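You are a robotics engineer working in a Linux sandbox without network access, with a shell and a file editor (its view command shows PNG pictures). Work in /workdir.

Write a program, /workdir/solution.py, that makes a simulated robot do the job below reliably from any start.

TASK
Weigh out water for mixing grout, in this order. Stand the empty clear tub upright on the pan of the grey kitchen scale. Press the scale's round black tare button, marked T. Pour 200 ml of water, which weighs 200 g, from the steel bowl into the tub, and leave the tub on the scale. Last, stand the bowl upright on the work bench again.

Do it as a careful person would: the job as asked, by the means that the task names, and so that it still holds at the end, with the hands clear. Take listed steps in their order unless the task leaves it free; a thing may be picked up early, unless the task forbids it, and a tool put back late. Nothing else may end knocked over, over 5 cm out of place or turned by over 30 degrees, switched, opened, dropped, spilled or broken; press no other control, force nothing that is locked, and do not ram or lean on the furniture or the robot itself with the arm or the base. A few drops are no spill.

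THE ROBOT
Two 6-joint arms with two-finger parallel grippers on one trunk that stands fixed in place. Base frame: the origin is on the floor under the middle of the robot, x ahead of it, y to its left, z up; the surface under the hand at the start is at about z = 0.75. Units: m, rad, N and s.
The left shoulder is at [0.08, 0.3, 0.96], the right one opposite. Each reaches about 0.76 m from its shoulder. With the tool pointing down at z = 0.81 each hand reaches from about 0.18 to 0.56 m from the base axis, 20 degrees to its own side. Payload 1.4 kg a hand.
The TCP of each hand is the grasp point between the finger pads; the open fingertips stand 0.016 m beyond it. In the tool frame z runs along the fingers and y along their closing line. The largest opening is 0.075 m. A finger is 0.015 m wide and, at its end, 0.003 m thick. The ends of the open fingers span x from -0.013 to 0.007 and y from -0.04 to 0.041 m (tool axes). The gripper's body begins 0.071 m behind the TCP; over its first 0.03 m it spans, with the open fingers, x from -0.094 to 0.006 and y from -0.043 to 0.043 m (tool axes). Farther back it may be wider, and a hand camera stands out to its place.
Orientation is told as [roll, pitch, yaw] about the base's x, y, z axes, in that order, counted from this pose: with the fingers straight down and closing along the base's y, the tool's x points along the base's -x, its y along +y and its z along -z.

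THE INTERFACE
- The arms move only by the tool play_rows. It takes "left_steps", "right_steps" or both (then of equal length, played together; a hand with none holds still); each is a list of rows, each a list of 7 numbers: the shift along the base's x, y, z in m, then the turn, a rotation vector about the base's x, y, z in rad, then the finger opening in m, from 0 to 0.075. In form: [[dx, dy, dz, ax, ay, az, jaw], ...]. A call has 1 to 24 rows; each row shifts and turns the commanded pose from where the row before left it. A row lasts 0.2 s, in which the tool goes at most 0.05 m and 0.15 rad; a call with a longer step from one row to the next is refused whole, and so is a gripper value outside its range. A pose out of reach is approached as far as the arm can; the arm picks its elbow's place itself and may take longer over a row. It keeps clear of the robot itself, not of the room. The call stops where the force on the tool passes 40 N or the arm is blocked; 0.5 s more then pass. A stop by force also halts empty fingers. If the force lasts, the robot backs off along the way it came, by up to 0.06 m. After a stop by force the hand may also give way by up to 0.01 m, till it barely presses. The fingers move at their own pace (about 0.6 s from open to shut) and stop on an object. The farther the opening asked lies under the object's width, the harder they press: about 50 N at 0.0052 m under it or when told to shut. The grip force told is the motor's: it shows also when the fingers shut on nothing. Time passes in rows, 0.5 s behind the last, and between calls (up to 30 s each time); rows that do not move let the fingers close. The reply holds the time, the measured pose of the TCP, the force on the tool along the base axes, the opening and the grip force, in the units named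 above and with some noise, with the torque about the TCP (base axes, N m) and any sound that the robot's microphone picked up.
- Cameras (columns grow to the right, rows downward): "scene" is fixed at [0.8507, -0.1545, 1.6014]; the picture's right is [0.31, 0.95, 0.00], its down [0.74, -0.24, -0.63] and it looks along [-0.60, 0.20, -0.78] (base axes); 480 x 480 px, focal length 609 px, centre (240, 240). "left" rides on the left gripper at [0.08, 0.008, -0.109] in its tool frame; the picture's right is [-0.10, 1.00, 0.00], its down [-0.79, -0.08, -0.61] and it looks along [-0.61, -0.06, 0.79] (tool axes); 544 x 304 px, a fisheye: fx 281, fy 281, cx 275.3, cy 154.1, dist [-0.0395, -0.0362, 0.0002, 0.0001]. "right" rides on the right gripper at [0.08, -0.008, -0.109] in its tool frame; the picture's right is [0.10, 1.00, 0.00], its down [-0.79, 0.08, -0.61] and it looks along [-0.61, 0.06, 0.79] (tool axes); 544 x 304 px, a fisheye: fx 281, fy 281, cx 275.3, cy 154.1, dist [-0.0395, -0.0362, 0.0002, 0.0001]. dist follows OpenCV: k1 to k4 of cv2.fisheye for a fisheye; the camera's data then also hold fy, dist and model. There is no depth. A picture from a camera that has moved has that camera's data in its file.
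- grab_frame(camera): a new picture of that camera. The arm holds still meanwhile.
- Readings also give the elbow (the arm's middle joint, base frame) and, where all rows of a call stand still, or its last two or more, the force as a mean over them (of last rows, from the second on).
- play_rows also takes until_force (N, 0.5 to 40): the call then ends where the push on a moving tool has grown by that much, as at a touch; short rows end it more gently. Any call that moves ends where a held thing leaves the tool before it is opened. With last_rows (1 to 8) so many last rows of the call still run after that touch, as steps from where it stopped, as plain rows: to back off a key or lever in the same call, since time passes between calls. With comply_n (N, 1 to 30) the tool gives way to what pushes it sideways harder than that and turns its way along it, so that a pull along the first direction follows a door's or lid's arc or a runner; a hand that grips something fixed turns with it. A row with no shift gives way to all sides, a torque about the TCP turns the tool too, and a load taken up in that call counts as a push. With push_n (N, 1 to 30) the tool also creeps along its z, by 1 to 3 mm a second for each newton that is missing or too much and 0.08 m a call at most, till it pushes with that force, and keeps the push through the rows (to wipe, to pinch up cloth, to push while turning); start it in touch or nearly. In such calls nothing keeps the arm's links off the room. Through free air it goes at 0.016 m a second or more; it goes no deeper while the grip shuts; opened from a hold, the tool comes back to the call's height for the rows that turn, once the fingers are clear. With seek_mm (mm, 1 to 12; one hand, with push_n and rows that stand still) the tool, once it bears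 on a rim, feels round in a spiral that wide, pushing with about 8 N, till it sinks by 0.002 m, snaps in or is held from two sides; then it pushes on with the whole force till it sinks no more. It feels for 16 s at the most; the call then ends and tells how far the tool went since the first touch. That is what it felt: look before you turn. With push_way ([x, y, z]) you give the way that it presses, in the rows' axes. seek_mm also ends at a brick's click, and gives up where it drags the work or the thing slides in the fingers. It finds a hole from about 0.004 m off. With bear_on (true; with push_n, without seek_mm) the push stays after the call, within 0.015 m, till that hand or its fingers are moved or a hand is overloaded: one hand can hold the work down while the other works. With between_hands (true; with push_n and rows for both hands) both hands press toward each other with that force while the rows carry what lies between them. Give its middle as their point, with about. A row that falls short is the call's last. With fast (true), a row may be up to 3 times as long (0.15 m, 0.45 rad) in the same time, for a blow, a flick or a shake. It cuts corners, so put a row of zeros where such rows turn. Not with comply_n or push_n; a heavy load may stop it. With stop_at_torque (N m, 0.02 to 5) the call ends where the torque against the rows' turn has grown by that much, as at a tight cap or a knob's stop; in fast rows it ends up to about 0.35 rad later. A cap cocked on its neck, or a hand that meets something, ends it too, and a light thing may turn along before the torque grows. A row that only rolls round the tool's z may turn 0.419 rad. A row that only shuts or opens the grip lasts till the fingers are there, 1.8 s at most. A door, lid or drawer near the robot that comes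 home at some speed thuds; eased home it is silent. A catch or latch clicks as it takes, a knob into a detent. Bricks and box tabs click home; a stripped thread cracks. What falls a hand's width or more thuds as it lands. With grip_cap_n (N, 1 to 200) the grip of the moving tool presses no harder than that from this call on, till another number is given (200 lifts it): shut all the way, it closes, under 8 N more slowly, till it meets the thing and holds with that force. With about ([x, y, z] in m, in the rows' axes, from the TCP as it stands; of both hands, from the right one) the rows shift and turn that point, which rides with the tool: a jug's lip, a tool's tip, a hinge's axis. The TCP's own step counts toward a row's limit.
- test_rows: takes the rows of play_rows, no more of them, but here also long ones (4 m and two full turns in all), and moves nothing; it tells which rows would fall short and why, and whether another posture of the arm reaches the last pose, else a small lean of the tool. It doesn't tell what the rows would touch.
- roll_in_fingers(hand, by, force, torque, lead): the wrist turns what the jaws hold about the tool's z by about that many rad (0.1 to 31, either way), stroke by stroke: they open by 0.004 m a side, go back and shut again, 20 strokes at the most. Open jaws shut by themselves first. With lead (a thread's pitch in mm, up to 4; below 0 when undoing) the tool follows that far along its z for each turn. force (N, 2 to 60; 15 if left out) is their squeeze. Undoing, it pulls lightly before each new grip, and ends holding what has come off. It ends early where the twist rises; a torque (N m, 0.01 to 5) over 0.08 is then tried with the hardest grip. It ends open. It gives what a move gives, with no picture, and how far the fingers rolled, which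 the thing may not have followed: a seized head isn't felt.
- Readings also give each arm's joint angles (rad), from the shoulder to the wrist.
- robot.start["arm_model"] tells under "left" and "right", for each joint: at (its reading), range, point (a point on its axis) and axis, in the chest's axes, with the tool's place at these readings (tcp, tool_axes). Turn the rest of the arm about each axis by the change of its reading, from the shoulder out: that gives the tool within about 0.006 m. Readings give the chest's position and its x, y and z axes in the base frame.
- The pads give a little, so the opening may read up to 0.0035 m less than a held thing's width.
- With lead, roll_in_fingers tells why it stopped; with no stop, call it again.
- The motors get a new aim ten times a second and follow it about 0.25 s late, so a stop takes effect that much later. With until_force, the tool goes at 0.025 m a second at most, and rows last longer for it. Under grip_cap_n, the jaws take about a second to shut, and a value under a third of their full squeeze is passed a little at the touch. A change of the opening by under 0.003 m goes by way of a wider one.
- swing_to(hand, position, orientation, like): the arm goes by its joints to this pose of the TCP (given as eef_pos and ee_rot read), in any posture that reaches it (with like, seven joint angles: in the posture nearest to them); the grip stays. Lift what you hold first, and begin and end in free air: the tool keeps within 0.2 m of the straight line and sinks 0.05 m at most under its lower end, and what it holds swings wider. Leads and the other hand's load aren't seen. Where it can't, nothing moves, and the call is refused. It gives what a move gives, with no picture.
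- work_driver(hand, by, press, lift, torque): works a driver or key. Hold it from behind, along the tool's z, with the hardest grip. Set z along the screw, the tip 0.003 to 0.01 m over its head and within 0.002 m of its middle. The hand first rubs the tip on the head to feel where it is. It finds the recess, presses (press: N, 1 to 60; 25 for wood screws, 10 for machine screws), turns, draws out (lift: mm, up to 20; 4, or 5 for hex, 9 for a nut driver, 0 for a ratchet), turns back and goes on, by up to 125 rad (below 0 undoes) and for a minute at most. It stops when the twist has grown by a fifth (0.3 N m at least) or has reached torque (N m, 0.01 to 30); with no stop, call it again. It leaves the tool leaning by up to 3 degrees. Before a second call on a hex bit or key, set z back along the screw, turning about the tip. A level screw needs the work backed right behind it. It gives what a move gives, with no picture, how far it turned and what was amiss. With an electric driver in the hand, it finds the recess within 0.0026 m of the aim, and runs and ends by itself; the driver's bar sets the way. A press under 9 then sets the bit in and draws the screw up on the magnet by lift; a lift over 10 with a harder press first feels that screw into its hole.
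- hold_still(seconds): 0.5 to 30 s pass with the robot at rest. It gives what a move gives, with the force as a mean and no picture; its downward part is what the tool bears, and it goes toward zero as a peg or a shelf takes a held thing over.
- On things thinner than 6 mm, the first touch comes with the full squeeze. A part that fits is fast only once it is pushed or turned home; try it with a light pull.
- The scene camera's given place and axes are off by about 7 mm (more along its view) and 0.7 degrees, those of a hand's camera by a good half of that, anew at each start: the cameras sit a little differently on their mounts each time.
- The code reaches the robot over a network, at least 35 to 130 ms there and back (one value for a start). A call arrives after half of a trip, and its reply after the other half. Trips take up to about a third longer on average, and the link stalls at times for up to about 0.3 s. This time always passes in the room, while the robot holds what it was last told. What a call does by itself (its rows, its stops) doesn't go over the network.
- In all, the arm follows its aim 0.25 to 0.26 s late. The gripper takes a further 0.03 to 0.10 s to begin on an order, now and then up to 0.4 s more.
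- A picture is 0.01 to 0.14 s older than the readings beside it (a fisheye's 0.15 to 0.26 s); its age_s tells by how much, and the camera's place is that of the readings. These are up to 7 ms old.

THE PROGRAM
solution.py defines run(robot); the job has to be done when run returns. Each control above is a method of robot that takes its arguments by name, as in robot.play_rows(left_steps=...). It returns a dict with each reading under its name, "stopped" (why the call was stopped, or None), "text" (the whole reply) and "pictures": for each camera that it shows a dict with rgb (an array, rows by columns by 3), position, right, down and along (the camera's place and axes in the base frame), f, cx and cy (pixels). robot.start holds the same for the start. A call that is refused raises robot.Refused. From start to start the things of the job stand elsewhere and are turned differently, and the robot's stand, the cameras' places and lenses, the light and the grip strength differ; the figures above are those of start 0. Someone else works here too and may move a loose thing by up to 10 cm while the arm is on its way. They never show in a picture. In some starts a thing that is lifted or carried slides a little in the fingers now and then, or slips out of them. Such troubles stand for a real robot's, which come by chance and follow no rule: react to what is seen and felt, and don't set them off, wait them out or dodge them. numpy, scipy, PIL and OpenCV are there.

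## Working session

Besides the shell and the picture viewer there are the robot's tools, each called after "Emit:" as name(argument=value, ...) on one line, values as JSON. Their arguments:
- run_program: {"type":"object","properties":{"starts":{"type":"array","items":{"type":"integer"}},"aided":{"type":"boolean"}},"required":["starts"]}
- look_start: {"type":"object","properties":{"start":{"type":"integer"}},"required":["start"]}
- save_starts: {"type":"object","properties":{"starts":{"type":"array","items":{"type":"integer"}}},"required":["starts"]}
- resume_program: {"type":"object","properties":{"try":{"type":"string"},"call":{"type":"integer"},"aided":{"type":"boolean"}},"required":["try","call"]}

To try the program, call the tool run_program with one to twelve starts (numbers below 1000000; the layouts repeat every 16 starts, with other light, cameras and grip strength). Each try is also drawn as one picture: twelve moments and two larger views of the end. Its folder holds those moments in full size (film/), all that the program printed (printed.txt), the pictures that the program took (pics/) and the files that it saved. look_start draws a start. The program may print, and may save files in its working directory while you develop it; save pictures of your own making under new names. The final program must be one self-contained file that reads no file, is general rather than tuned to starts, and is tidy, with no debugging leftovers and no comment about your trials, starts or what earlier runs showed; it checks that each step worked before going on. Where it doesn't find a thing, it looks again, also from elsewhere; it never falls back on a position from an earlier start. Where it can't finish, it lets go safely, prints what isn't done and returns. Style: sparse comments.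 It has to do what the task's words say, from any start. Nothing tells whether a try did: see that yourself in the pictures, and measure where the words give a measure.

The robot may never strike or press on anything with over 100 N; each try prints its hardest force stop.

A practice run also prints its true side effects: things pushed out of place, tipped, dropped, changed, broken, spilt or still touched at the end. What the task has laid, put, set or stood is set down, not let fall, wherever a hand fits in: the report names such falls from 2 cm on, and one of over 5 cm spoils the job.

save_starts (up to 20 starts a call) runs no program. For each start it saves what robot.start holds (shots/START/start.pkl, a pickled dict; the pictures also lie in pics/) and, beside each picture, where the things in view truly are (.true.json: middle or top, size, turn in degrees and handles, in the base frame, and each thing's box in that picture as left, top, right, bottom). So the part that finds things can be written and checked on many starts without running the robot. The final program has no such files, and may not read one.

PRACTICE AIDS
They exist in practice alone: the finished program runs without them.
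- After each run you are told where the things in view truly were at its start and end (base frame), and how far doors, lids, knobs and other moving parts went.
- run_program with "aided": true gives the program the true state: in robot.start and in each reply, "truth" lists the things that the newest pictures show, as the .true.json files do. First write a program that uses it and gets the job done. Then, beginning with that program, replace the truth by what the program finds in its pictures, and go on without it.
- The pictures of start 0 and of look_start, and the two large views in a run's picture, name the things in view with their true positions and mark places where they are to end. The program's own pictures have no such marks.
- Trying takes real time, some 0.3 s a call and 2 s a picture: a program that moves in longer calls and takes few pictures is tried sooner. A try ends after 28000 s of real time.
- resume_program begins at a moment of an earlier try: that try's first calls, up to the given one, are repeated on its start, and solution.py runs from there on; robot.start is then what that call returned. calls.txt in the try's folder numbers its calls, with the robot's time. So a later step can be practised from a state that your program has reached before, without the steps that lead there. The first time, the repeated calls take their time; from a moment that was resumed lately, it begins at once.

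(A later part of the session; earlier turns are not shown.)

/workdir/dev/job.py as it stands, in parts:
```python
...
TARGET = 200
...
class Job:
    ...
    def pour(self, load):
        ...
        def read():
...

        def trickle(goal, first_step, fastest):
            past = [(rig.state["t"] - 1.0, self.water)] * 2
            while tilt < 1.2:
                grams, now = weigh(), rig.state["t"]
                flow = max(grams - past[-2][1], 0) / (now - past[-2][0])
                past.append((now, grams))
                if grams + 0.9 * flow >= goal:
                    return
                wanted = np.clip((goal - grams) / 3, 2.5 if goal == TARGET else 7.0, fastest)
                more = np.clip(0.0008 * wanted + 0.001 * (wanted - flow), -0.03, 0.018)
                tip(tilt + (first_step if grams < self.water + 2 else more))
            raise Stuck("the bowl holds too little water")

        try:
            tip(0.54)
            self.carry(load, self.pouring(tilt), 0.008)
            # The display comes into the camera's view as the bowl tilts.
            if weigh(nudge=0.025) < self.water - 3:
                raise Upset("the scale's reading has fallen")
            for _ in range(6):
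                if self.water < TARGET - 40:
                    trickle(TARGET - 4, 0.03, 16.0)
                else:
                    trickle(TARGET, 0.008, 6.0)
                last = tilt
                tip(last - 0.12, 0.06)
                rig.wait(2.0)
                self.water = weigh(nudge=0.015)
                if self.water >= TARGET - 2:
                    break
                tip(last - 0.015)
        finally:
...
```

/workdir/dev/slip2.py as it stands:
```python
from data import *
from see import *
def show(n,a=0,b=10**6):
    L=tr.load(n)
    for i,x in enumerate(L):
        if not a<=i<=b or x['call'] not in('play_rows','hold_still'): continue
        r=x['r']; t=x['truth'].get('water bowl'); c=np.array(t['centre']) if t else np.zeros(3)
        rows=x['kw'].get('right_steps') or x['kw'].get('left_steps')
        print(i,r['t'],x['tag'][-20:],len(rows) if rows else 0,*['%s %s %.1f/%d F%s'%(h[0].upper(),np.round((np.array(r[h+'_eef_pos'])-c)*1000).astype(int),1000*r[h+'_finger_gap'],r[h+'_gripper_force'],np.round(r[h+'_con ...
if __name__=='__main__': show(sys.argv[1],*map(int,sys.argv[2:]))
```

```bash
cd /workdir/dev; python rep.py 23 | cut -c1-260; for s in 37 44 42; do echo == $s; python slip2.py 23.$s | grep -v "trickle\|tare\|_tub\|survey" | cut -c1-200; done
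```

```text
== 023_start37
9 3.4 finish.survey | scale s 123 l 104 r 124 | tub ['scene3', 'left4', 'right5'] [[99, 85], [75, 62], [87, 87]] 98(2 4 4 2°) 75(4 -1 -6 0°) 86(0 7 2 0°) at [0.388 0.177] 0
16 19.3 finish.carry_tub.reach_tub | scale s 125 r 121 | tub ['scene12', 'right13'] [[97, 84], [92, 61]] 96(2 3 5 2°) 91(3 10 1 0°) at [0.388 0.177] 0
26 30.1 finish.carry_tub.regard | scale s 125 r 121 | held ['scene22', 'right23'] 147 err (2 7 3 0°) lean 2 true 2 vs expected [ 2  9 -1  2  0 -2] gap 0.0145
32 36.5 finish.carry_tub.regard | scale s 116 r 121 | held ['scene28', 'right29'] 138 err (3 4 2 0°) lean 2 true 1 vs expected [ 6 -5  0 -3 -2  0] gap 0.0145
45 48.5 finish.watch | scale s 112 l 118 r 115 | tub ['scene39', 'left40', 'right41'] [[90, 48], [79, 56], [81, 65]] 89(2 5 0 1°) 78(5 1 -5 0°) 80(6 9 -1 1°) at [ 0.489 -0.071] 0
  ! 52 65.1 finish.work.tare.press ['heard: click']
62 73.5 finish.tare.watch | scale r 91 s 115 l 119 r 119 | grams [(0.87, 0), (0.96, 0), (0.96, 0)]
63 73.5 finish.tare.watch | scale | grams [(0.87, 0), (0.96, 0), (0.96, 0)]
64 73.5 finish.tare.watch | scale | bowl ['scene56', 'left57', 'right58'] [[122, 46], [52, 48], [58, 36]] 121(5 2 0) 51(8 0 -2) 58(4 5 0) at [ 0.441 -0.415] 0
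68 79.9 finish.draw_bowl_near.take_bowl.sight_bowl | scale | bowl ['right67'] [[89]] 89(8 15 -2) at [ 0.441 -0.415] 0
86 100.9 finish.draw_bowl_near.watch | scale s 115 l 118 r 118 | bowl ['scene80', 'left81', 'right82'] [[126, 44], [68, 47], [68, 39]] 126(7 2 3) 68(11 -4 -4) 68(2 4 -1) at [ 0.375 -0.296] 0
90 109.0 finish.take_bowl.sight_bowl | scale | bowl ['right89'] [[92]] 91(4 7 -4) at [ 0.375 -0.296] 0
92 109.0 finish.take_bowl.sight_bowl | scale | bowl ['left91'] [[55]] 55(1 7 3) at [ 0.375 -0.296] 0
102 123.7 finish.add_water | scale | tub ['scene101'] [[90, 48]] 89(2 4 0 0°) at [ 0.489 -0.071] 0
214 198.0 finish.watch | scale s 112 l 122 r 116 | grams [(0.73, 204), (0.92, 204), (0.93, 204)]
pour t 136-170, worst likeness 0.94: 0@0.540 0 0 0@0.600 0 22 52@0.678 69 79 88@0.701 105 124 142@0.745 159 173 182@0.759 187 191 195@0.774 187 187 189@0.767 191 191 192@0.781 192 197@0.789 200@0.791 204@0.671
{'rest': 223, 'restpic': 40, 'pour': 278, 'pourpic': 77} end 198.0 calls 150 pictures 55
== 023_start42
9 3.4 finish.survey | scale s 115 l 104 r 131 | tub ['scene3', 'left4', 'right5'] [[102, 63], [88, 58], [115, 115]] 101(2 0 -1 0°) 87(3 -6 -6 -1°) 115(2 5 -1 0°) at [0.407 0.198] 0
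16 19.1 finish.carry_tub.reach_tub | scale s 114 r 131 | tub ['scene12', 'right13'] [[94, 94], [113, 113]] 94(3 1 1 0°) 113(3 5 -1 1°) at [0.407 0.198] 0
26 31.2 finish.carry_tub.regard | scale s 114 r 131 | held ['scene22', 'right23'] 160 err (3 0 4 0°) lean 2 true 2 vs expected [-1  3 -1  1 -1  1] gap 0.0149
32 37.6 finish.carry_tub.regard | scale s 77 r 124 | held ['scene28', 'right29'] 130 err (1 -1 3 -1°) lean 6 true 6 vs expected [-3  6 -7  5  1  0] gap 0.0148
45 51.2 finish.watch | scale s 103 l 124 r 124 | tub ['scene39', 'left40', 'right41'] [[94, 92], [81, 80], [86, 85]] 94(0 -1 -2 -1°) 81(1 -2 -2 -1°) 85(3 2 -2 0°) at [ 0.489 -0.02 ] 0
  ! 53 68.2 finish.work.tare.press ['heard: click']
63 76.1 finish.tare.watch | scale r 88 s 107 l 127 r 128 | grams [(0.94, 0), (0.97, 0), (0.95, 0)]
64 76.1 finish.tare.watch | scale | grams [(0.94, 0), (0.97, 0), (0.95, 0)]
65 76.1 finish.tare.watch | scale | bowl ['scene57', 'left58', 'right59'] [[108, 39], [72, 44], [87, 34]] 107(1 2 1) 72(6 -8 -4) 87(2 -1 0) at [ 0.405 -0.262] 0
69 81.5 finish.draw_bowl_near.take_bowl.sight_bowl | scale | bowl ['right68'] [[85]] 84(-2 3 -3) at [ 0.405 -0.262] 0
87 101.5 finish.draw_bowl_near.watch | scale s 107 l 127 r 128 | bowl ['scene81', 'left82', 'right83'] [[104, 42], [56, 39], [79, 39]] 103(1 1 0) 56(7 -12 -5) 78(1 -1 0) at [ 0.368 -0.257] 0
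91 109.4 finish.take_bowl.sight_bowl | scale | bowl ['right90'] [[86]] 86(-2 1 -3) at [ 0.368 -0.257] 0
93 109.4 finish.take_bowl.sight_bowl | scale | bowl ['left92'] [[50]] 50(18 6 -2) at [ 0.368 -0.257] 0
103 123.7 finish.add_water | scale | tub ['scene102'] [[94, 93]] 94(2 1 0 -1°) at [ 0.489 -0.02 ] 0
197 192.4 finish.watch | scale s 102 l 123 r 123 | grams [(0.88, 201), (0.94, 201), (0.94, 201)]
pour t 136-164, worst likeness 0.92: 0@0.540 0 0 33@0.600 64 84 94@0.613 101 113 128@0.663 147 161 175@0.694 184 190 181@0.574 181 183 183@0.696 187 192@0.711 197@0.711 201@0.591
{'rest': 229, 'restpic': 35, 'pour': 235, 'pourpic': 62} end 192.4 calls 139 pictures 49
== 023_start44
9 3.4 finish.survey | scale s 126 l 114 r 131 | tub ['scene3', 'left4', 'right5'] [[109, 66], [91, 77], [110, 79]] 108(2 5 0 0°) 90(1 -3 -5 0°) 110(2 7 0 2°) at [0.338 0.21 ] 0
16 19.3 finish.carry_tub.reach_tub | scale s 126 r 131 | tub ['scene12', 'right13'] [[108, 69], [117, 78]] 108(2 5 0 0°) 116(1 8 0 2°) at [0.338 0.21 ] 0
26 29.8 finish.carry_tub.regard | scale s 126 r 132 | held ['scene22', 'right23'] 198 err (2 3 4 0°) lean 2 true 2 vs expected [-2  7  1  1  1 -1] gap 0.0142
32 36.9 finish.carry_tub.regard | scale s 119 r 125 | held ['scene28', 'right29'] 165 err (2 2 1 1°) lean 2 true 2 vs expected [ 2 -6 -4 -1 -2  0] gap 0.0141
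45 49.4 finish.watch | scale s 120 l 122 r 124 | tub ['scene39', 'left40', 'right41'] [[92, 60], [82, 62], [87, 63]] 91(5 0 2 1°) 82(3 -1 -3 0°) 86(3 6 -1 -1°) at [ 0.44 -0.07] 0
  ! 51 65.5 finish.work.tare.press ['heard: click']
61 73.6 finish.tare.watch | scale r 90 s 122 l 124 r 127 | grams [(0.96, 0), (0.96, 0), (0.94, 0)]
62 73.6 finish.tare.watch | scale | grams [(0.96, 0), (0.96, 0), (0.94, 0)]
63 73.6 finish.tare.watch | scale | bowl ['scene55', 'left56', 'right57'] [[137, 49], [49, 37], [67, 41]] 136(8 2 8) 66(6 3 -5) at [ 0.317 -0.377] 0
67 79.4 finish.draw_bowl_near.take_bowl.sight_bowl | scale | bowl ['right66'] [[95]] 94(9 3 -1) at [ 0.317 -0.377] 0
85 99.8 finish.draw_bowl_near.watch | scale s 121 l 124 r 128 | bowl ['scene79', 'left80', 'right81'] [[147, 49], [71, 47], [90, 37]] 146(8 0 10) 70(3 2 -2) 89(3 2 0) at [ 0.372 -0.305] 0
89 107.8 finish.take_bowl.sight_bowl | scale | bowl ['right88'] [[85]] 84(15 3 -6) at [ 0.372 -0.305] 0
91 107.8 finish.take_bowl.sight_bowl | scale | bowl ['left90'] [[60]] 59(0 10 4) at [ 0.372 -0.305] 0
101 122.7 finish.add_water | scale | tub ['scene100'] [[96, 57]] 95(5 0 1 1°) at [ 0.44 -0.07] 0
204 197.1 finish.watch | scale s 119 l 125 r 125 | grams [(0.93, 202), (0.94, 202), (0.91, 202)]
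pour t 135-168, worst likeness 0.95: 0@0.540 0 0 0@0.600 0 21 58@0.678 71 80 94@0.704 110 130 148@0.749 162 175 184@0.766 189 194 188@0.655 188 190 191@0.773 192 196@0.781 199@0.783 202@0.663
{'rest': 248, 'restpic': 42, 'pour': 284, 'pourpic': 83} end 197.1 calls 143 pictures 52
== 37
66 79.9 _bowl_near.take_bowl 12 L [-58 557 172] 0.1/36 F[ 2 -2  1] R [-21 -84 102] 60.4/0 F[0 0 1] [ 0.441 -0.415  0.795] 0
69 81.9 _bowl_near.take_bowl 4 L [-58 558 172] 0.1/36 F[ 2 -1  0] R [  6 -71  75] 60.4/0 F[ 7 -4 -2] [ 0.441 -0.415  0.795] 0
70 84.4 _bowl_near.take_bowl 9 L [-58 558 172] 0.1/36 F[ 2 -1  0] R [  6 -72  13] 60.4/0 F[1 0 1] [ 0.441 -0.415  0.795] 0
71 85.6 _bowl_near.take_bowl 1 L [-62 552 172] 0.1/36 F[ 2 -1  0] R [  3 -78  13] 15.3/50 F[0 0 2] [ 0.445 -0.409  0.795] 1
72 87.2 draw_bowl_near.carry 5 L [-57 552 172] 0.1/36 F[ 1 -2  0] R [  4 -77  15] 15.2/50 F[ 1  0 -5] [ 0.44  -0.409  0.796] 2
73 88.4 draw_bowl_near.carry 3 L [-48 553 170] 0.1/36 F[ 2 -1  0] R [  8 -77  19] 14.9/50 F[ 1 -1 -7] [ 0.431 -0.41   0.797] 4
74 91.4 w_bowl_near.set_down 12 L [ 27 445 167] 0.1/36 F[ 1 -1  0] R [  8 -78  20] 14.8/51 F[ 3 -2 -7] [ 0.356 -0.302  0.801] 6
75 93.0 w_bowl_near.set_down 5 L [  8 443 160] 0.1/35 F[ 1 -1  0] R [  4 -78  18] 14.8/50 F[ 2 -1 -8] [ 0.375 -0.3    0.808] 4
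76 96.0 w_bowl_near.set_down 12 L [  9 438 172] 0.1/36 F[ 1 -1  0] R [  3 -79  12] 14.9/50 F[-3 -2  7] [ 0.374 -0.295  0.796] 1
77 97.0 w_bowl_near.set_down 1 L [  8 439 173] 0.1/36 F[ 2 -1  0] R [  3 -78  10] 49.8/0 F[0 0 2] [ 0.375 -0.296  0.795] 0
78 99.1 bowl_near.watch.rise 8 L [  8 439 173] 0.1/37 F[ 1 -1 -1] R [  1 -77 150] 49.8/0 F[-1  1 -3] [ 0.375 -0.296  0.795] 0
79 100.9 draw_bowl_near.watch 6 L [  8 439 173] 0.1/36 F[ 1 -1  1] R [-34  20 234] 0.0/39 F[-4 -1 -3] [ 0.375 -0.296  0.795] 0
88 109.0 .add_water.take_bowl 22 L [-68  62 107] 59.8/0 F[ 1 -2  1] R [-19 -83  99] 59.7/0 F[ 0 -1  1] [ 0.375 -0.296  0.795] 0
93 111.5 .add_water.take_bowl 4 L [-82   4  92] 59.8/0 F[ 1 -2  2] R [  1 -78  75] 59.7/0 F[ 5 -1  0] [ 0.375 -0.296  0.795] 0
94 113.9 .add_water.take_bowl 9 L [-82   3  19] 59.8/0 F[0 0 3] R [  2 -79   9] 59.7/0 F[0 1 2] [ 0.375 -0.296  0.795] 0
95 115.1 .add_water.take_bowl 1 L [-84   0  19] 59.8/0 F[1 0 1] R [  2 -80  10] 15.5/50 F[ 1 -2  3] [ 0.376 -0.293  0.795] 0
96 116.1 .add_water.take_bowl 1 L [-87   3  19] 17.0/51 F[-2  2  2] R [ -1 -79   9] 15.5/50 F[-1  1  2] [ 0.379 -0.296  0.795] 0
97 118.3 work.add_water.carry 8 L [-82   8  26] 16.5/50 F[-2  2 -2] R [ -1 -78  14] 15.4/51 F[ 1  1 -9] [ 0.365 -0.301  0.81 ] 5
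98 119.7 work.add_water.carry 4 L [-82   8  22] 16.7/51 F[-4  4 -3] R [ -1 -78  13] 15.3/51 F[ 2 -1 -9] [ 0.374 -0.301  0.829] 3
99 122.9 work.add_water.carry 13 L [-81   9  22] 16.7/50 F[-1  0 -3] R [  0 -77  13] 14.8/51 F[ 1  1 -9] [ 0.338 -0.283  0.962] 3
100 123.7 work.add_water.carry 1 L [-83   8  21] 16.7/51 F[-1  0 -2] R [  1 -78  13] 14.8/51 F[-2 -1 -9] [ 0.336 -0.28   0.967] 3
103 129.6 work.add_water.carry 19 L [-82 -12  18] 15.5/50 F[ 1 -6 -1] R [ 23 -84  15] 14.7/51 F[-3 -1 -6] [ 0.374 -0.032  0.968] 4
104 130.4 work.add_water.carry 1 L [-83 -12  18] 15.5/51 F[ 1 -5 -1] R [ 22 -85  14] 14.7/50 F[-3 -2 -8] [ 0.374 -0.029  0.969] 4
105 134.2 k.add_water.pour.tip 16 L [-66 -18  54] 15.4/50 F[-6  6 -7] R [ 26 -86  -4] 14.7/50 F[-7 -2 -6] [ 0.362 -0.019  0.96 ] 28
106 135.2 add_water.pour.carry 2 L [-66 -18  54] 15.4/51 F[-5  3 -7] R [ 26 -86  -4] 14.7/51 F[-5  0 -5] [ 0.362 -0.019  0.96 ] 28
107 136.2 add_water.pour.carry 2 L [-65 -16  56] 15.2/51 F[-5  3 -6] R [ 26 -86  -3] 14.7/50 F[ 1  1 -2] [ 0.365 -0.027  0.952] 29
163 154.7 k.add_water.pour.tip 2 L [-61 -17  66] 13.5/51 F[ 7 -6  3] R [ 26 -83  -6] 14.8/50 F[ 8  1 -1] [ 0.373 -0.031  0.944] 33
164 157.3 .work.add_water.pour 0 L [-62 -17  66] 13.5/51 F[ 6 -4  0] R [ 26 -83  -6] 14.8/50 F[ 5  1 -2] [ 0.373 -0.031  0.944] 33
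167 158.8 k.add_water.pour.tip 3 L [-55 -18  70] 13.5/50 F[-7  6 -8] R [ 27 -84 -10] 14.8/51 F[-11  -1  -3] [ 0.371 -0.029  0.958] 38
191 167.3 k.add_water.pour.tip 2 L [-61 -17  67] 13.5/51 F[ 7 -4  0] R [ 26 -84  -6] 14.7/51 F[10  2 -1] [ 0.373 -0.03   0.944] 33
192 169.8 .work.add_water.pour 0 L [-61 -17  67] 13.5/50 F[ 6 -3  0] R [ 26 -83  -6] 14.7/51 F[ 6  1 -2] [ 0.373 -0.03   0.944] 33
195 171.7 k.add_water.pour.tip 5 L [-75 -13  50] 13.5/50 F[ 6 -4  0] R [ 26 -84   3] 14.7/51 F[ 3  1 -2] [ 0.373 -0.03   0.958] 19
196 173.9 k.add_water.pour.tip 8 L [-87 -10  18] 13.5/50 F[ 4 -5  1] R [ 22 -84  17] 14.3/50 F[ 5  2 -1] [ 0.384 -0.034  0.963] 6
197 174.8 k.add_water.set_down 2 L [-87  -9  18] 13.5/51 F[-2  1 -3] R [ 23 -84  17] 14.3/50 F[ 0  2 -3] [ 0.387 -0.036  0.971] 6
198 176.0 k.add_water.set_down 2 L [-88 -10  16] 13.5/50 F[ 6 -6  1] R [ 21 -84  16] 14.3/50 F[ 4  2 -2] [ 0.386 -0.036  0.971] 6
199 181.0 k.add_water.set_down 22 L [-86  20  18] 12.8/51 F[-4  9 -4] R [  1 -77  17] 14.2/50 F[ 2  0 -2] [ 0.339 -0.286  0.975] 8
200 182.0 k.add_water.set_down 2 L [-88  19  18] 12.8/51 F[-2  5 -1] R [  1 -77  17] 14.2/51 F[ 0  1 -3] [ 0.339 -0.286  0.972] 8
201 185.6 k.add_water.set_down 15 L [-87  17  21] 12.7/51 F[-2  2  1] R [  0 -78  18] 14.2/50 F[ 0  1 -1] [ 0.375 -0.303  0.815] 7
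202 186.6 k.add_water.set_down 1 L [-87  18  20] 12.7/51 F[-5  7  2] R [  0 -78  18] 14.2/50 F[-2  4 -2] [ 0.378 -0.305  0.81 ] 8
203 189.0 k.add_water.set_down 9 L [-91  14  16] 12.8/51 F[-2  3  6] R [  0 -78  15] 14.3/50 F[-3 -2 13] [ 0.385 -0.301  0.799] 8
204 190.2 k.add_water.set_down 1 L [-97  12  24] 50.1/0 F[-1  1  3] R [-10 -69   7] 50.2/0 F[0 0 2] [ 0.39  -0.305  0.795] 0
205 192.4 nish.work.watch.rise 8 L [-98  15 140] 50.1/0 F[ 2 -3 -3] R [-13 -67 145] 50.2/0 F[-2  1 -3] [ 0.389 -0.305  0.795] 0
206 195.2 nish.work.watch.rise 11 L [-96 302 178] 0.0/38 F[ 4 -7  2] R [-12 -66 145] 50.2/0 F[ 0  0 -2] [ 0.389 -0.305  0.795] 0
207 198.0 finish.work.watch 11 L [ -9 449 174] 0.0/39 F[-6  2 -2] R [-44  32 231] 0.0/34 F[-2 -2 -2] [ 0.389 -0.305  0.795] 0
== 44
65 79.4 _bowl_near.take_bowl 10 L [ 15 521 172] 0.1/40 F[ 1 -2  0] R [-18 -85  99] 60.3/0 F[ 3 -1  1] [ 0.317 -0.377  0.795] 0
68 81.2 _bowl_near.take_bowl 4 L [ 15 521 172] 0.1/40 F[ 2 -1  0] R [  6 -82  78] 60.3/0 F[4 0 1] [ 0.317 -0.377  0.795] 0
69 83.6 _bowl_near.take_bowl 9 L [ 15 521 172] 0.1/39 F[ 2 -1  0] R [  6 -83  11] 60.3/0 F[ 0 -1  2] [ 0.317 -0.377  0.795] 0
70 84.8 _bowl_near.take_bowl 1 L [ 10 513 171] 0.1/40 F[ 2 -2  0] R [  1 -88  11] 15.6/54 F[ 0 -1  3] [ 0.322 -0.369  0.796] 1
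71 86.5 draw_bowl_near.carry 5 L [ 18 515 170] 0.1/41 F[3 0 0] R [  3 -87  16] 15.1/55 F[ 2 -1 -7] [ 0.314 -0.371  0.797] 4
72 87.7 draw_bowl_near.carry 3 L [ 18 520 163] 0.1/40 F[ 2 -2  0] R [  5 -86  18] 15.1/54 F[-1  0 -9] [ 0.314 -0.376  0.804] 5
73 90.1 w_bowl_near.set_down 9 L [-27 455 164] 0.1/40 F[ 2 -1  0] R [  7 -82  20] 15.1/55 F[-1  0 -7] [ 0.359 -0.311  0.803] 7
74 91.5 w_bowl_near.set_down 4 L [-41 449 160] 0.1/40 F[ 2 -1  1] R [  4 -83  19] 15.1/54 F[ 0  0 -4] [ 0.373 -0.305  0.807] 5
75 94.5 w_bowl_near.set_down 12 L [-40 447 170] 0.1/40 F[ 2 -1 -1] R [  5 -85  14] 15.1/54 F[-3 -2  6] [ 0.371 -0.303  0.797] 3
76 95.5 w_bowl_near.set_down 1 L [-41 449 172] 0.1/40 F[ 2 -1 -1] R [  6 -85  12] 49.7/0 F[ 0 -2  3] [ 0.372 -0.305  0.795] 0
77 97.8 bowl_near.watch.rise 8 L [-41 449 172] 0.1/40 F[ 1 -1  0] R [  3 -83 149] 49.7/0 F[ 0 -1 -3] [ 0.372 -0.305  0.795] 0
78 99.8 draw_bowl_near.watch 7 L [-41 449 172] 0.1/40 F[ 2 -1  1] R [-80  26 229] 0.1/39 F[ 1 -1 -2] [ 0.372 -0.305  0.795] 0
87 107.8 .add_water.take_bowl 22 L [-71  62 109] 59.6/0 F[1 0 1] R [-21 -85  97] 59.5/0 F[0 0 2] [ 0.372 -0.305  0.795] 0
92 110.0 .add_water.take_bowl 4 L [-82  10  86] 59.6/0 F[-2  7  1] R [ 13 -85  72] 59.5/0 F[ 6 -2  0] [ 0.372 -0.305  0.795] 0
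93 112.4 .add_water.take_bowl 9 L [-84   8  20] 59.6/0 F[0 0 2] R [ 14 -85   7] 59.5/0 F[0 0 2] [ 0.372 -0.305  0.795] 0
94 113.6 .add_water.take_bowl 1 L [-91   3  19] 59.6/0 F[0 1 2] R [ 10 -83  10] 16.1/54 F[ 0 -2  5] [ 0.379 -0.3    0.796] 2
95 115.0 .add_water.take_bowl 1 L [-83   3  19] 16.6/55 F[2 2 2] R [ 10 -83  10] 16.1/54 F[-1 -2  4] [ 0.378 -0.299  0.796] 2
96 117.3 work.add_water.carry 8 L [-81   8  26] 15.9/54 F[ 1  0 -2] R [  8 -83  14] 15.8/55 F[-1  0 -8] [ 0.365 -0.303  0.808] 6
97 118.7 work.add_water.carry 4 L [-81   8  22] 15.9/54 F[-3  5 -4] R [  8 -84  15] 15.8/56 F[-1  1 -9] [ 0.375 -0.302  0.829] 5
98 121.9 work.add_water.carry 13 L [-81  11  19] 15.9/54 F[ 1 -1 -3] R [  8 -81  15] 15.8/54 F[-1  1 -8] [ 0.343 -0.287  0.965] 5
99 122.7 work.add_water.carry 1 L [-81  11  18] 15.8/55 F[  6 -11   1] R [  8 -82  15] 15.8/55 F[ 0  0 -6] [ 0.339 -0.285  0.973] 5
102 128.5 work.add_water.carry 20 L [-81  -6  13] 15.8/54 F[ 4 -7 -2] R [ 22 -76  18] 15.8/55 F[-6 -1 -6] [ 0.328 -0.019  0.976] 5
103 129.3 work.add_water.carry 1 L [-82  -5  11] 15.8/55 F[ 3 -5 -1] R [ 22 -76  18] 15.8/55 F[-6  2 -5] [ 0.332 -0.02   0.974] 6
104 133.2 k.add_water.pour.tip 16 L [-70  -9  50] 15.9/54 F[-4  3 -9] R [ 22 -76  -7] 15.8/55 F[-8  1 -4] [ 0.327 -0.019  0.964] 25
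105 134.2 add_water.pour.carry 2 L [-70  -9  50] 15.9/55 F[-1  2 -7] R [ 22 -76  -7] 15.8/55 F[-4  0 -4] [ 0.327 -0.019  0.964] 25
106 135.4 add_water.pour.carry 3 L [-69  -8  52] 15.4/54 F[-2  1 -6] R [ 21 -76  -8] 15.8/55 F[-6  2 -1] [ 0.33  -0.021  0.956] 26
159 154.5 k.add_water.pour.tip 2 L [-64 -11  61] 15.3/54 F[10 -7  1] R [ 19 -76 -14] 15.7/54 F[-3  1 -2] [ 0.336 -0.023  0.95 ] 33
160 157.2 .work.add_water.pour 0 L [-64 -11  61] 15.3/54 F[ 7 -5 -2] R [ 19 -76 -14] 15.7/54 F[ 2  2 -2] [ 0.336 -0.023  0.95 ] 33
163 158.8 k.add_water.pour.tip 3 L [-57 -12  65] 15.3/54 F[-5  3 -8] R [ 18 -76 -19] 15.7/55 F[-10   2  -3] [ 0.334 -0.022  0.962] 38
181 165.5 k.add_water.pour.tip 2 L [-64 -11  62] 15.5/54 F[ 6 -5  0] R [ 19 -76 -13] 15.7/55 F[ 4  2 -1] [ 0.336 -0.024  0.949] 33
182 168.1 .work.add_water.pour 0 L [-64 -10  62] 15.5/55 F[ 5 -4 -2] R [ 18 -76 -13] 15.7/55 F[ 3  1 -1] [ 0.336 -0.024  0.949] 33
185 169.9 k.add_water.pour.tip 5 L [-75  -7  45] 15.5/55 F[ 7 -7 -1] R [ 22 -77  -1] 15.7/55 F[4 5 0] [ 0.331 -0.02   0.961] 20
186 172.2 k.add_water.pour.tip 8 L [-84  -2  15] 14.3/54 F[ 5 -6 -4] R [ 22 -77  21] 14.9/54 F[1 6 0] [ 0.336 -0.022  0.96 ] 6
187 173.2 k.add_water.set_down 2 L [-83   0  15] 14.3/54 F[ 3 -6 -7] R [ 21 -77  21] 14.9/55 F[-4  2 -5] [ 0.335 -0.021  0.964] 5
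188 174.2 k.add_water.set_down 2 L [-84  -1  11] 14.3/55 F[ 7 -7 -2] R [ 21 -77  22] 14.9/55 F[-2  4 -4] [ 0.335 -0.021  0.972] 6
189 179.7 k.add_water.set_down 24 L [-81  16  15] 14.3/55 F[-2  4 -4] R [  5 -84  20] 14.9/55 F[-4  6 -6] [ 0.34  -0.285  0.974] 7
190 180.7 k.add_water.set_down 2 L [-81  15  15] 14.3/55 F[-5 10 -6] R [  6 -84  20] 14.9/55 F[-3  6 -4] [ 0.34  -0.285  0.973] 6
191 184.3 k.add_water.set_down 15 L [-82  12  16] 14.4/55 F[1 0 0] R [  6 -85  18] 14.9/55 F[-6  5 -1] [ 0.377 -0.299  0.819] 6
192 185.2 k.add_water.set_down 1 L [-81  13  16] 14.4/54 F[-4 10  0] R [  5 -85  18] 14.9/54 F[-4  4 -2] [ 0.379 -0.302  0.813] 5
193 188.0 k.add_water.set_down 11 L [-83   8  17] 15.2/54 F[ 3 -6  3] R [  8 -86  14] 14.9/55 F[-5  2 14] [ 0.377 -0.301  0.797] 4
194 189.2 k.add_water.set_down 1 L [-88   6  19] 50.1/0 F[ 4 -6  0] R [  7 -86   5] 50.3/0 F[ 2 -1  1] [ 0.378 -0.302  0.795] 0
195 191.5 nish.work.watch.rise 8 L [-88  10 137] 50.1/0 F[ 0  2 -3] R [  5 -86 149] 50.3/0 F[ 0  1 -2] [ 0.378 -0.302  0.795] 0
196 194.3 nish.work.watch.rise 11 L [-87 300 178] 0.0/39 F[ 1 -3  0] R [  5 -86 150] 50.3/0 F[ 1  0 -2] [ 0.378 -0.302  0.795] 0
197 197.1 finish.work.watch 11 L [-47 446 171] 0.0/40 F[-4  2 -1] R [-87  22 230] 0.0/39 F[ 1 -1 -2] [ 0.378 -0.302  0.795] 0
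== 42
67 81.5 _bowl_near.take_bowl 9 L [-21 450 173] 0.0/37 F[ 3 -1  1] R [-24 -85  98] 59.4/0 F[ 1 -1  2] [ 0.405 -0.262  0.795] 0
70 83.2 _bowl_near.take_bowl 4 L [-21 450 173] 0.0/37 F[ 3 -1  0] R [ -5 -83  75] 59.4/0 F[ 0  1 -1] [ 0.405 -0.262  0.795] 0
71 85.6 _bowl_near.take_bowl 9 L [-21 451 173] 0.0/38 F[3 0 0] R [ -2 -84  10] 59.4/0 F[1 0 3] [ 0.405 -0.262  0.795] 0
72 86.8 _bowl_near.take_bowl 1 L [-20 449 172] 0.0/38 F[ 3 -1  0] R [ -2 -85   8] 15.2/53 F[-1  1  1] [ 0.404 -0.26   0.796] 1
73 88.4 draw_bowl_near.carry 5 L [ -5 451 172] 0.0/37 F[ 2 -1  0] R [  0 -86  11] 15.2/52 F[ 2  0 -7] [ 0.389 -0.262  0.796] 3
74 89.7 draw_bowl_near.carry 4 L [ -8 455 167] 0.0/38 F[ 2 -1  1] R [  0 -83  12] 15.2/52 F[ 0 -1 -9] [ 0.392 -0.266  0.801] 3
75 91.1 w_bowl_near.set_down 4 L [ 19 448 163] 0.0/38 F[3 0 0] R [  0 -83  13] 15.2/53 F[ 4 -1 -8] [ 0.365 -0.259  0.805] 3
76 92.5 w_bowl_near.set_down 4 L [ 11 446 159] 0.0/38 F[ 3 -1  0] R [  0 -84  13] 15.2/53 F[ 2 -1 -8] [ 0.373 -0.257  0.809] 2
77 95.7 w_bowl_near.set_down 13 L [ 16 446 173] 0.0/37 F[ 2 -1  0] R [ -1 -84  10] 14.7/53 F[-3 -1  6] [ 0.368 -0.257  0.795] 1
78 97.5 w_bowl_near.set_down 1 L [ 16 446 173] 0.0/38 F[ 2 -1  1] R [ -1 -85  10] 49.6/0 F[0 0 0] [ 0.368 -0.257  0.795] 0
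79 99.7 bowl_near.watch.rise 8 L [ 16 446 174] 0.0/38 F[ 2 -2  0] R [  2 -83 150] 49.6/0 F[-1  0 -2] [ 0.368 -0.257  0.795] 0
80 101.5 draw_bowl_near.watch 6 L [ 16 446 174] 0.0/37 F[ 1 -1  0] R [-28  27 235] 0.0/36 F[-2 -1 -3] [ 0.368 -0.257  0.795] 0
89 109.4 .add_water.take_bowl 22 L [-73  57 113] 59.6/0 F[ 2 -4  2] R [-24 -87  98] 59.7/0 F[0 0 1] [ 0.368 -0.257  0.795] 0
94 111.5 .add_water.take_bowl 4 L [-68   3  84] 59.6/0 F[-2  2  1] R [ -5 -86  77] 59.7/0 F[ 4 -1  1] [ 0.368 -0.257  0.795] 0
95 113.8 .add_water.take_bowl 9 L [-68   0  15] 59.6/0 F[0 0 3] R [ -5 -86  10] 59.7/0 F[-1  0  2] [ 0.368 -0.257  0.795] 0
96 115.0 .add_water.take_bowl 1 L [-65   0  15] 59.6/0 F[ 0 -1  2] R [ -2 -86   9] 15.1/52 F[0 0 2] [ 0.365 -0.257  0.795] 0
97 116.2 .add_water.take_bowl 1 L [-72   2  12] 17.6/53 F[-2  0  3] R [ -3 -86   9] 15.1/53 F[-1  1  2] [ 0.366 -0.258  0.795] 0
98 118.4 work.add_water.carry 8 L [-70   5  18] 17.2/52 F[-1 -3 -2] R [ -4 -85  13] 15.1/53 F[ 2  2 -9] [ 0.356 -0.262  0.814] 4
99 119.7 work.add_water.carry 3 L [-70   4  16] 17.2/52 F[-1 -1 -2] R [ -3 -86  13] 15.0/53 F[ 4  1 -8] [ 0.362 -0.26   0.828] 2
100 122.9 work.add_water.carry 13 L [-68   6  15] 17.2/52 F[-1 -2 -4] R [ -2 -84  13] 15.0/53 F[ 0  1 -8] [ 0.327 -0.241  0.962] 2
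101 123.7 work.add_water.carry 1 L [-69   6  14] 17.2/53 F[ 0 -4 -2] R [ -2 -85  14] 15.0/52 F[ 4  1 -7] [ 0.325 -0.241  0.967] 2
104 129.5 work.add_water.carry 20 L [-71 -15  10] 17.1/53 F[ 2 -9 -1] R [ 18 -78  16] 15.0/53 F[-3  2 -5] [0.375 0.016 0.971] 2
105 130.4 work.add_water.carry 1 L [-70 -15  11] 17.1/52 F[ 1 -5 -3] R [ 19 -78  17] 15.0/52 F[-2  5 -4] [0.374 0.015 0.968] 3
106 134.1 k.add_water.pour.tip 16 L [-56 -20  47] 17.1/52 F[-6 -2 -8] R [ 20 -79  -7] 15.0/53 F[-8  1 -5] [0.364 0.018 0.956] 28
107 135.1 add_water.pour.carry 2 L [-56 -20  47] 17.1/53 F[-4 -3 -5] R [ 20 -79  -6] 15.0/52 F[-6  3 -4] [0.364 0.018 0.956] 28
108 136.3 add_water.pour.carry 3 L [-55 -20  48] 17.1/53 F[-5 -2 -6] R [ 19 -79  -9] 15.0/52 F[-1  4 -2] [0.366 0.016 0.952] 30
152 150.7 k.add_water.pour.tip 2 L [-52 -21  53] 16.9/52 F[ 8 -7  1] R [ 18 -79 -11] 14.8/52 F[ 0  3 -3] [0.368 0.017 0.946] 33
153 153.2 .work.add_water.pour 0 L [-52 -21  52] 16.9/52 F[ 5 -6 -1] R [ 18 -79 -11] 14.8/53 F[ 4  5 -3] [0.368 0.017 0.946] 33
156 154.7 k.add_water.pour.tip 3 L [-49 -22  56] 16.9/53 F[-7  2 -7] R [ 16 -79 -15] 14.8/53 F[ 1  4 -2] [0.369 0.017 0.95 ] 37
174 160.9 k.add_water.pour.tip 2 L [-52 -21  53] 16.9/53 F[ 8 -9  2] R [ 17 -79 -12] 14.8/53 F[ 7  6 -1] [0.369 0.016 0.947] 34
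175 163.5 .work.add_water.pour 0 L [-53 -21  53] 16.9/52 F[ 4 -6  0] R [ 17 -79 -12] 14.8/53 F[ 4  6 -3] [0.369 0.016 0.947] 34
178 165.1 k.add_water.pour.tip 4 L [-60 -19  41] 16.9/52 F[ 6 -7  0] R [ 19 -80  -4] 14.8/53 F[ 8  7 -3] [0.366 0.017 0.959] 23
179 167.3 k.add_water.pour.tip 8 L [-70 -14  13] 16.9/52 F[ 4 -7 -1] R [ 19 -78  14] 14.8/52 F[6 8 2] [0.375 0.015 0.964] 2
180 168.3 k.add_water.set_down 2 L [-71 -14  14] 16.9/53 F[ 1 -8 -4] R [ 17 -79  14] 14.8/52 F[ 0  5 -4] [0.374 0.019 0.968] 2
181 169.5 k.add_water.set_down 3 L [-71 -14  10] 16.9/53 F[  6 -10  -1] R [ 17 -79  17] 14.8/53 F[ 1  6 -2] [0.375 0.018 0.968] 3
182 174.9 k.add_water.set_down 24 L [-69   6  12] 16.9/53 F[-4  6 -4] R [ -1 -85  16] 14.7/52 F[ 4  3 -1] [ 0.324 -0.243  0.974] 3
183 175.9 k.add_water.set_down 2 L [-69   5  14] 16.9/53 F[-3 -1 -2] R [ -2 -86  15] 14.7/52 F[6 3 2] [ 0.322 -0.24   0.968] 2
184 179.5 k.add_water.set_down 15 L [-72   3  13] 16.9/52 F[-6  6  2] R [ -3 -87  13] 14.7/53 F[ 2  5 -1] [ 0.36  -0.258  0.816] 2
185 180.2 k.add_water.set_down 1 L [-71   4  14] 16.9/52 F[-7  3 -2] R [ -2 -86  13] 14.7/53 F[-4  4 -2] [ 0.362 -0.26   0.81 ] 2
186 182.4 k.add_water.set_down 8 L [-73   4  11] 16.9/52 F[-3 -2  2] R [ -3 -86  11] 14.7/53 F[-4  5  7] [ 0.366 -0.258  0.796] 2
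187 184.7 k.add_water.set_down 1 L [-74   4  13] 50.2/0 F[0 0 1] R [ -3 -85  12] 49.8/0 F[0 0 0] [ 0.366 -0.259  0.795] 0
188 186.8 nish.work.watch.rise 8 L [-64   9 143] 50.2/0 F[ 0  2 -2] R [ -4 -82 149] 49.8/0 F[ 2  0 -2] [ 0.366 -0.259  0.795] 0
189 189.6 nish.work.watch.rise 11 L [-73 255 185] 0.1/41 F[ 4 -5  3] R [ -4 -82 149] 49.8/0 F[ 0  0 -1] [ 0.366 -0.259  0.795] 0
190 192.4 finish.work.watch 11 L [ 14 448 176] 0.1/40 F[-5  1 -2] R [-26  30 233] 0.0/37 F[-2 -1 -2] [ 0.366 -0.259  0.795] 0
```

View /workdir/runs/023_start37/film.png

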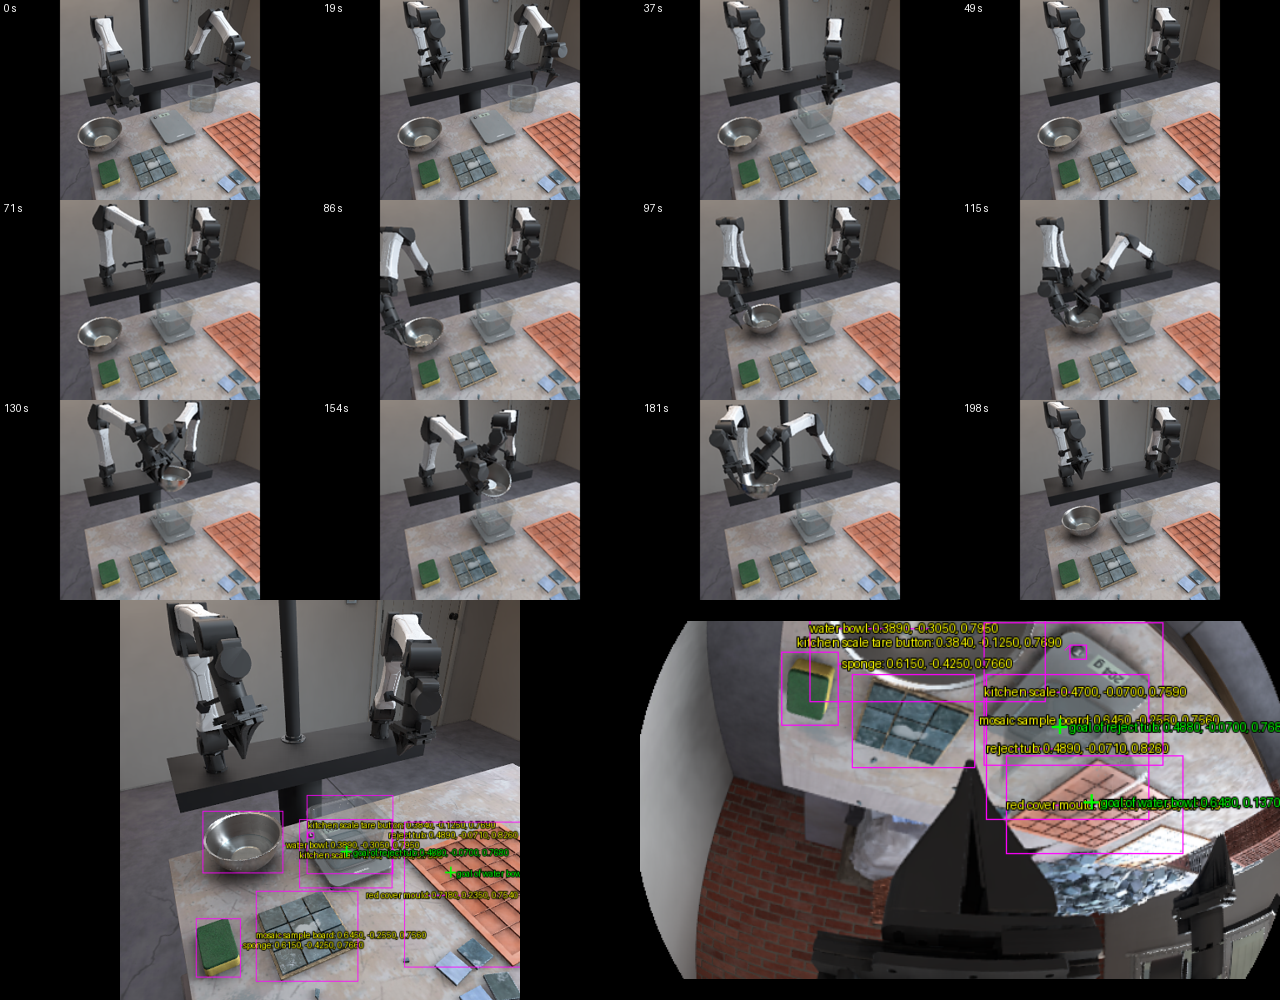

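```bash
cd /workdir; python - <<'E'
p='dev/job.py'; s=open(p).read()
s=s.replace('''        def trickle(goal, first_step, fastest):''','''        def trickle(goal, first_step, slowest, fastest):''')
s=s.replace('''wanted = np.clip((goal - grams) / 3, 2.5 if goal == TARGET else 7.0, fastest)''','''wanted = np.clip((goal - grams) / 3, slowest, fastest)''')
s=s.replace("trickle(TARGET - 4, 0.03, 16.0)","trickle(TARGET - 4, 0.03, 7.0, 16.0)").replace("trickle(TARGET, 0.008, 6.0)","trickle(TARGET - 1, 0.008, 2.5, 6.0)")
open(p,'w').write(s)
E
grep -n "trickle" dev/job.py; nproc
```

```text
425:        def trickle(goal, first_step, slowest, fastest):
446:                    trickle(TARGET - 4, 0.03, 7.0, 16.0)
448:                    trickle(TARGET - 1, 0.008, 2.5, 6.0)
2
```

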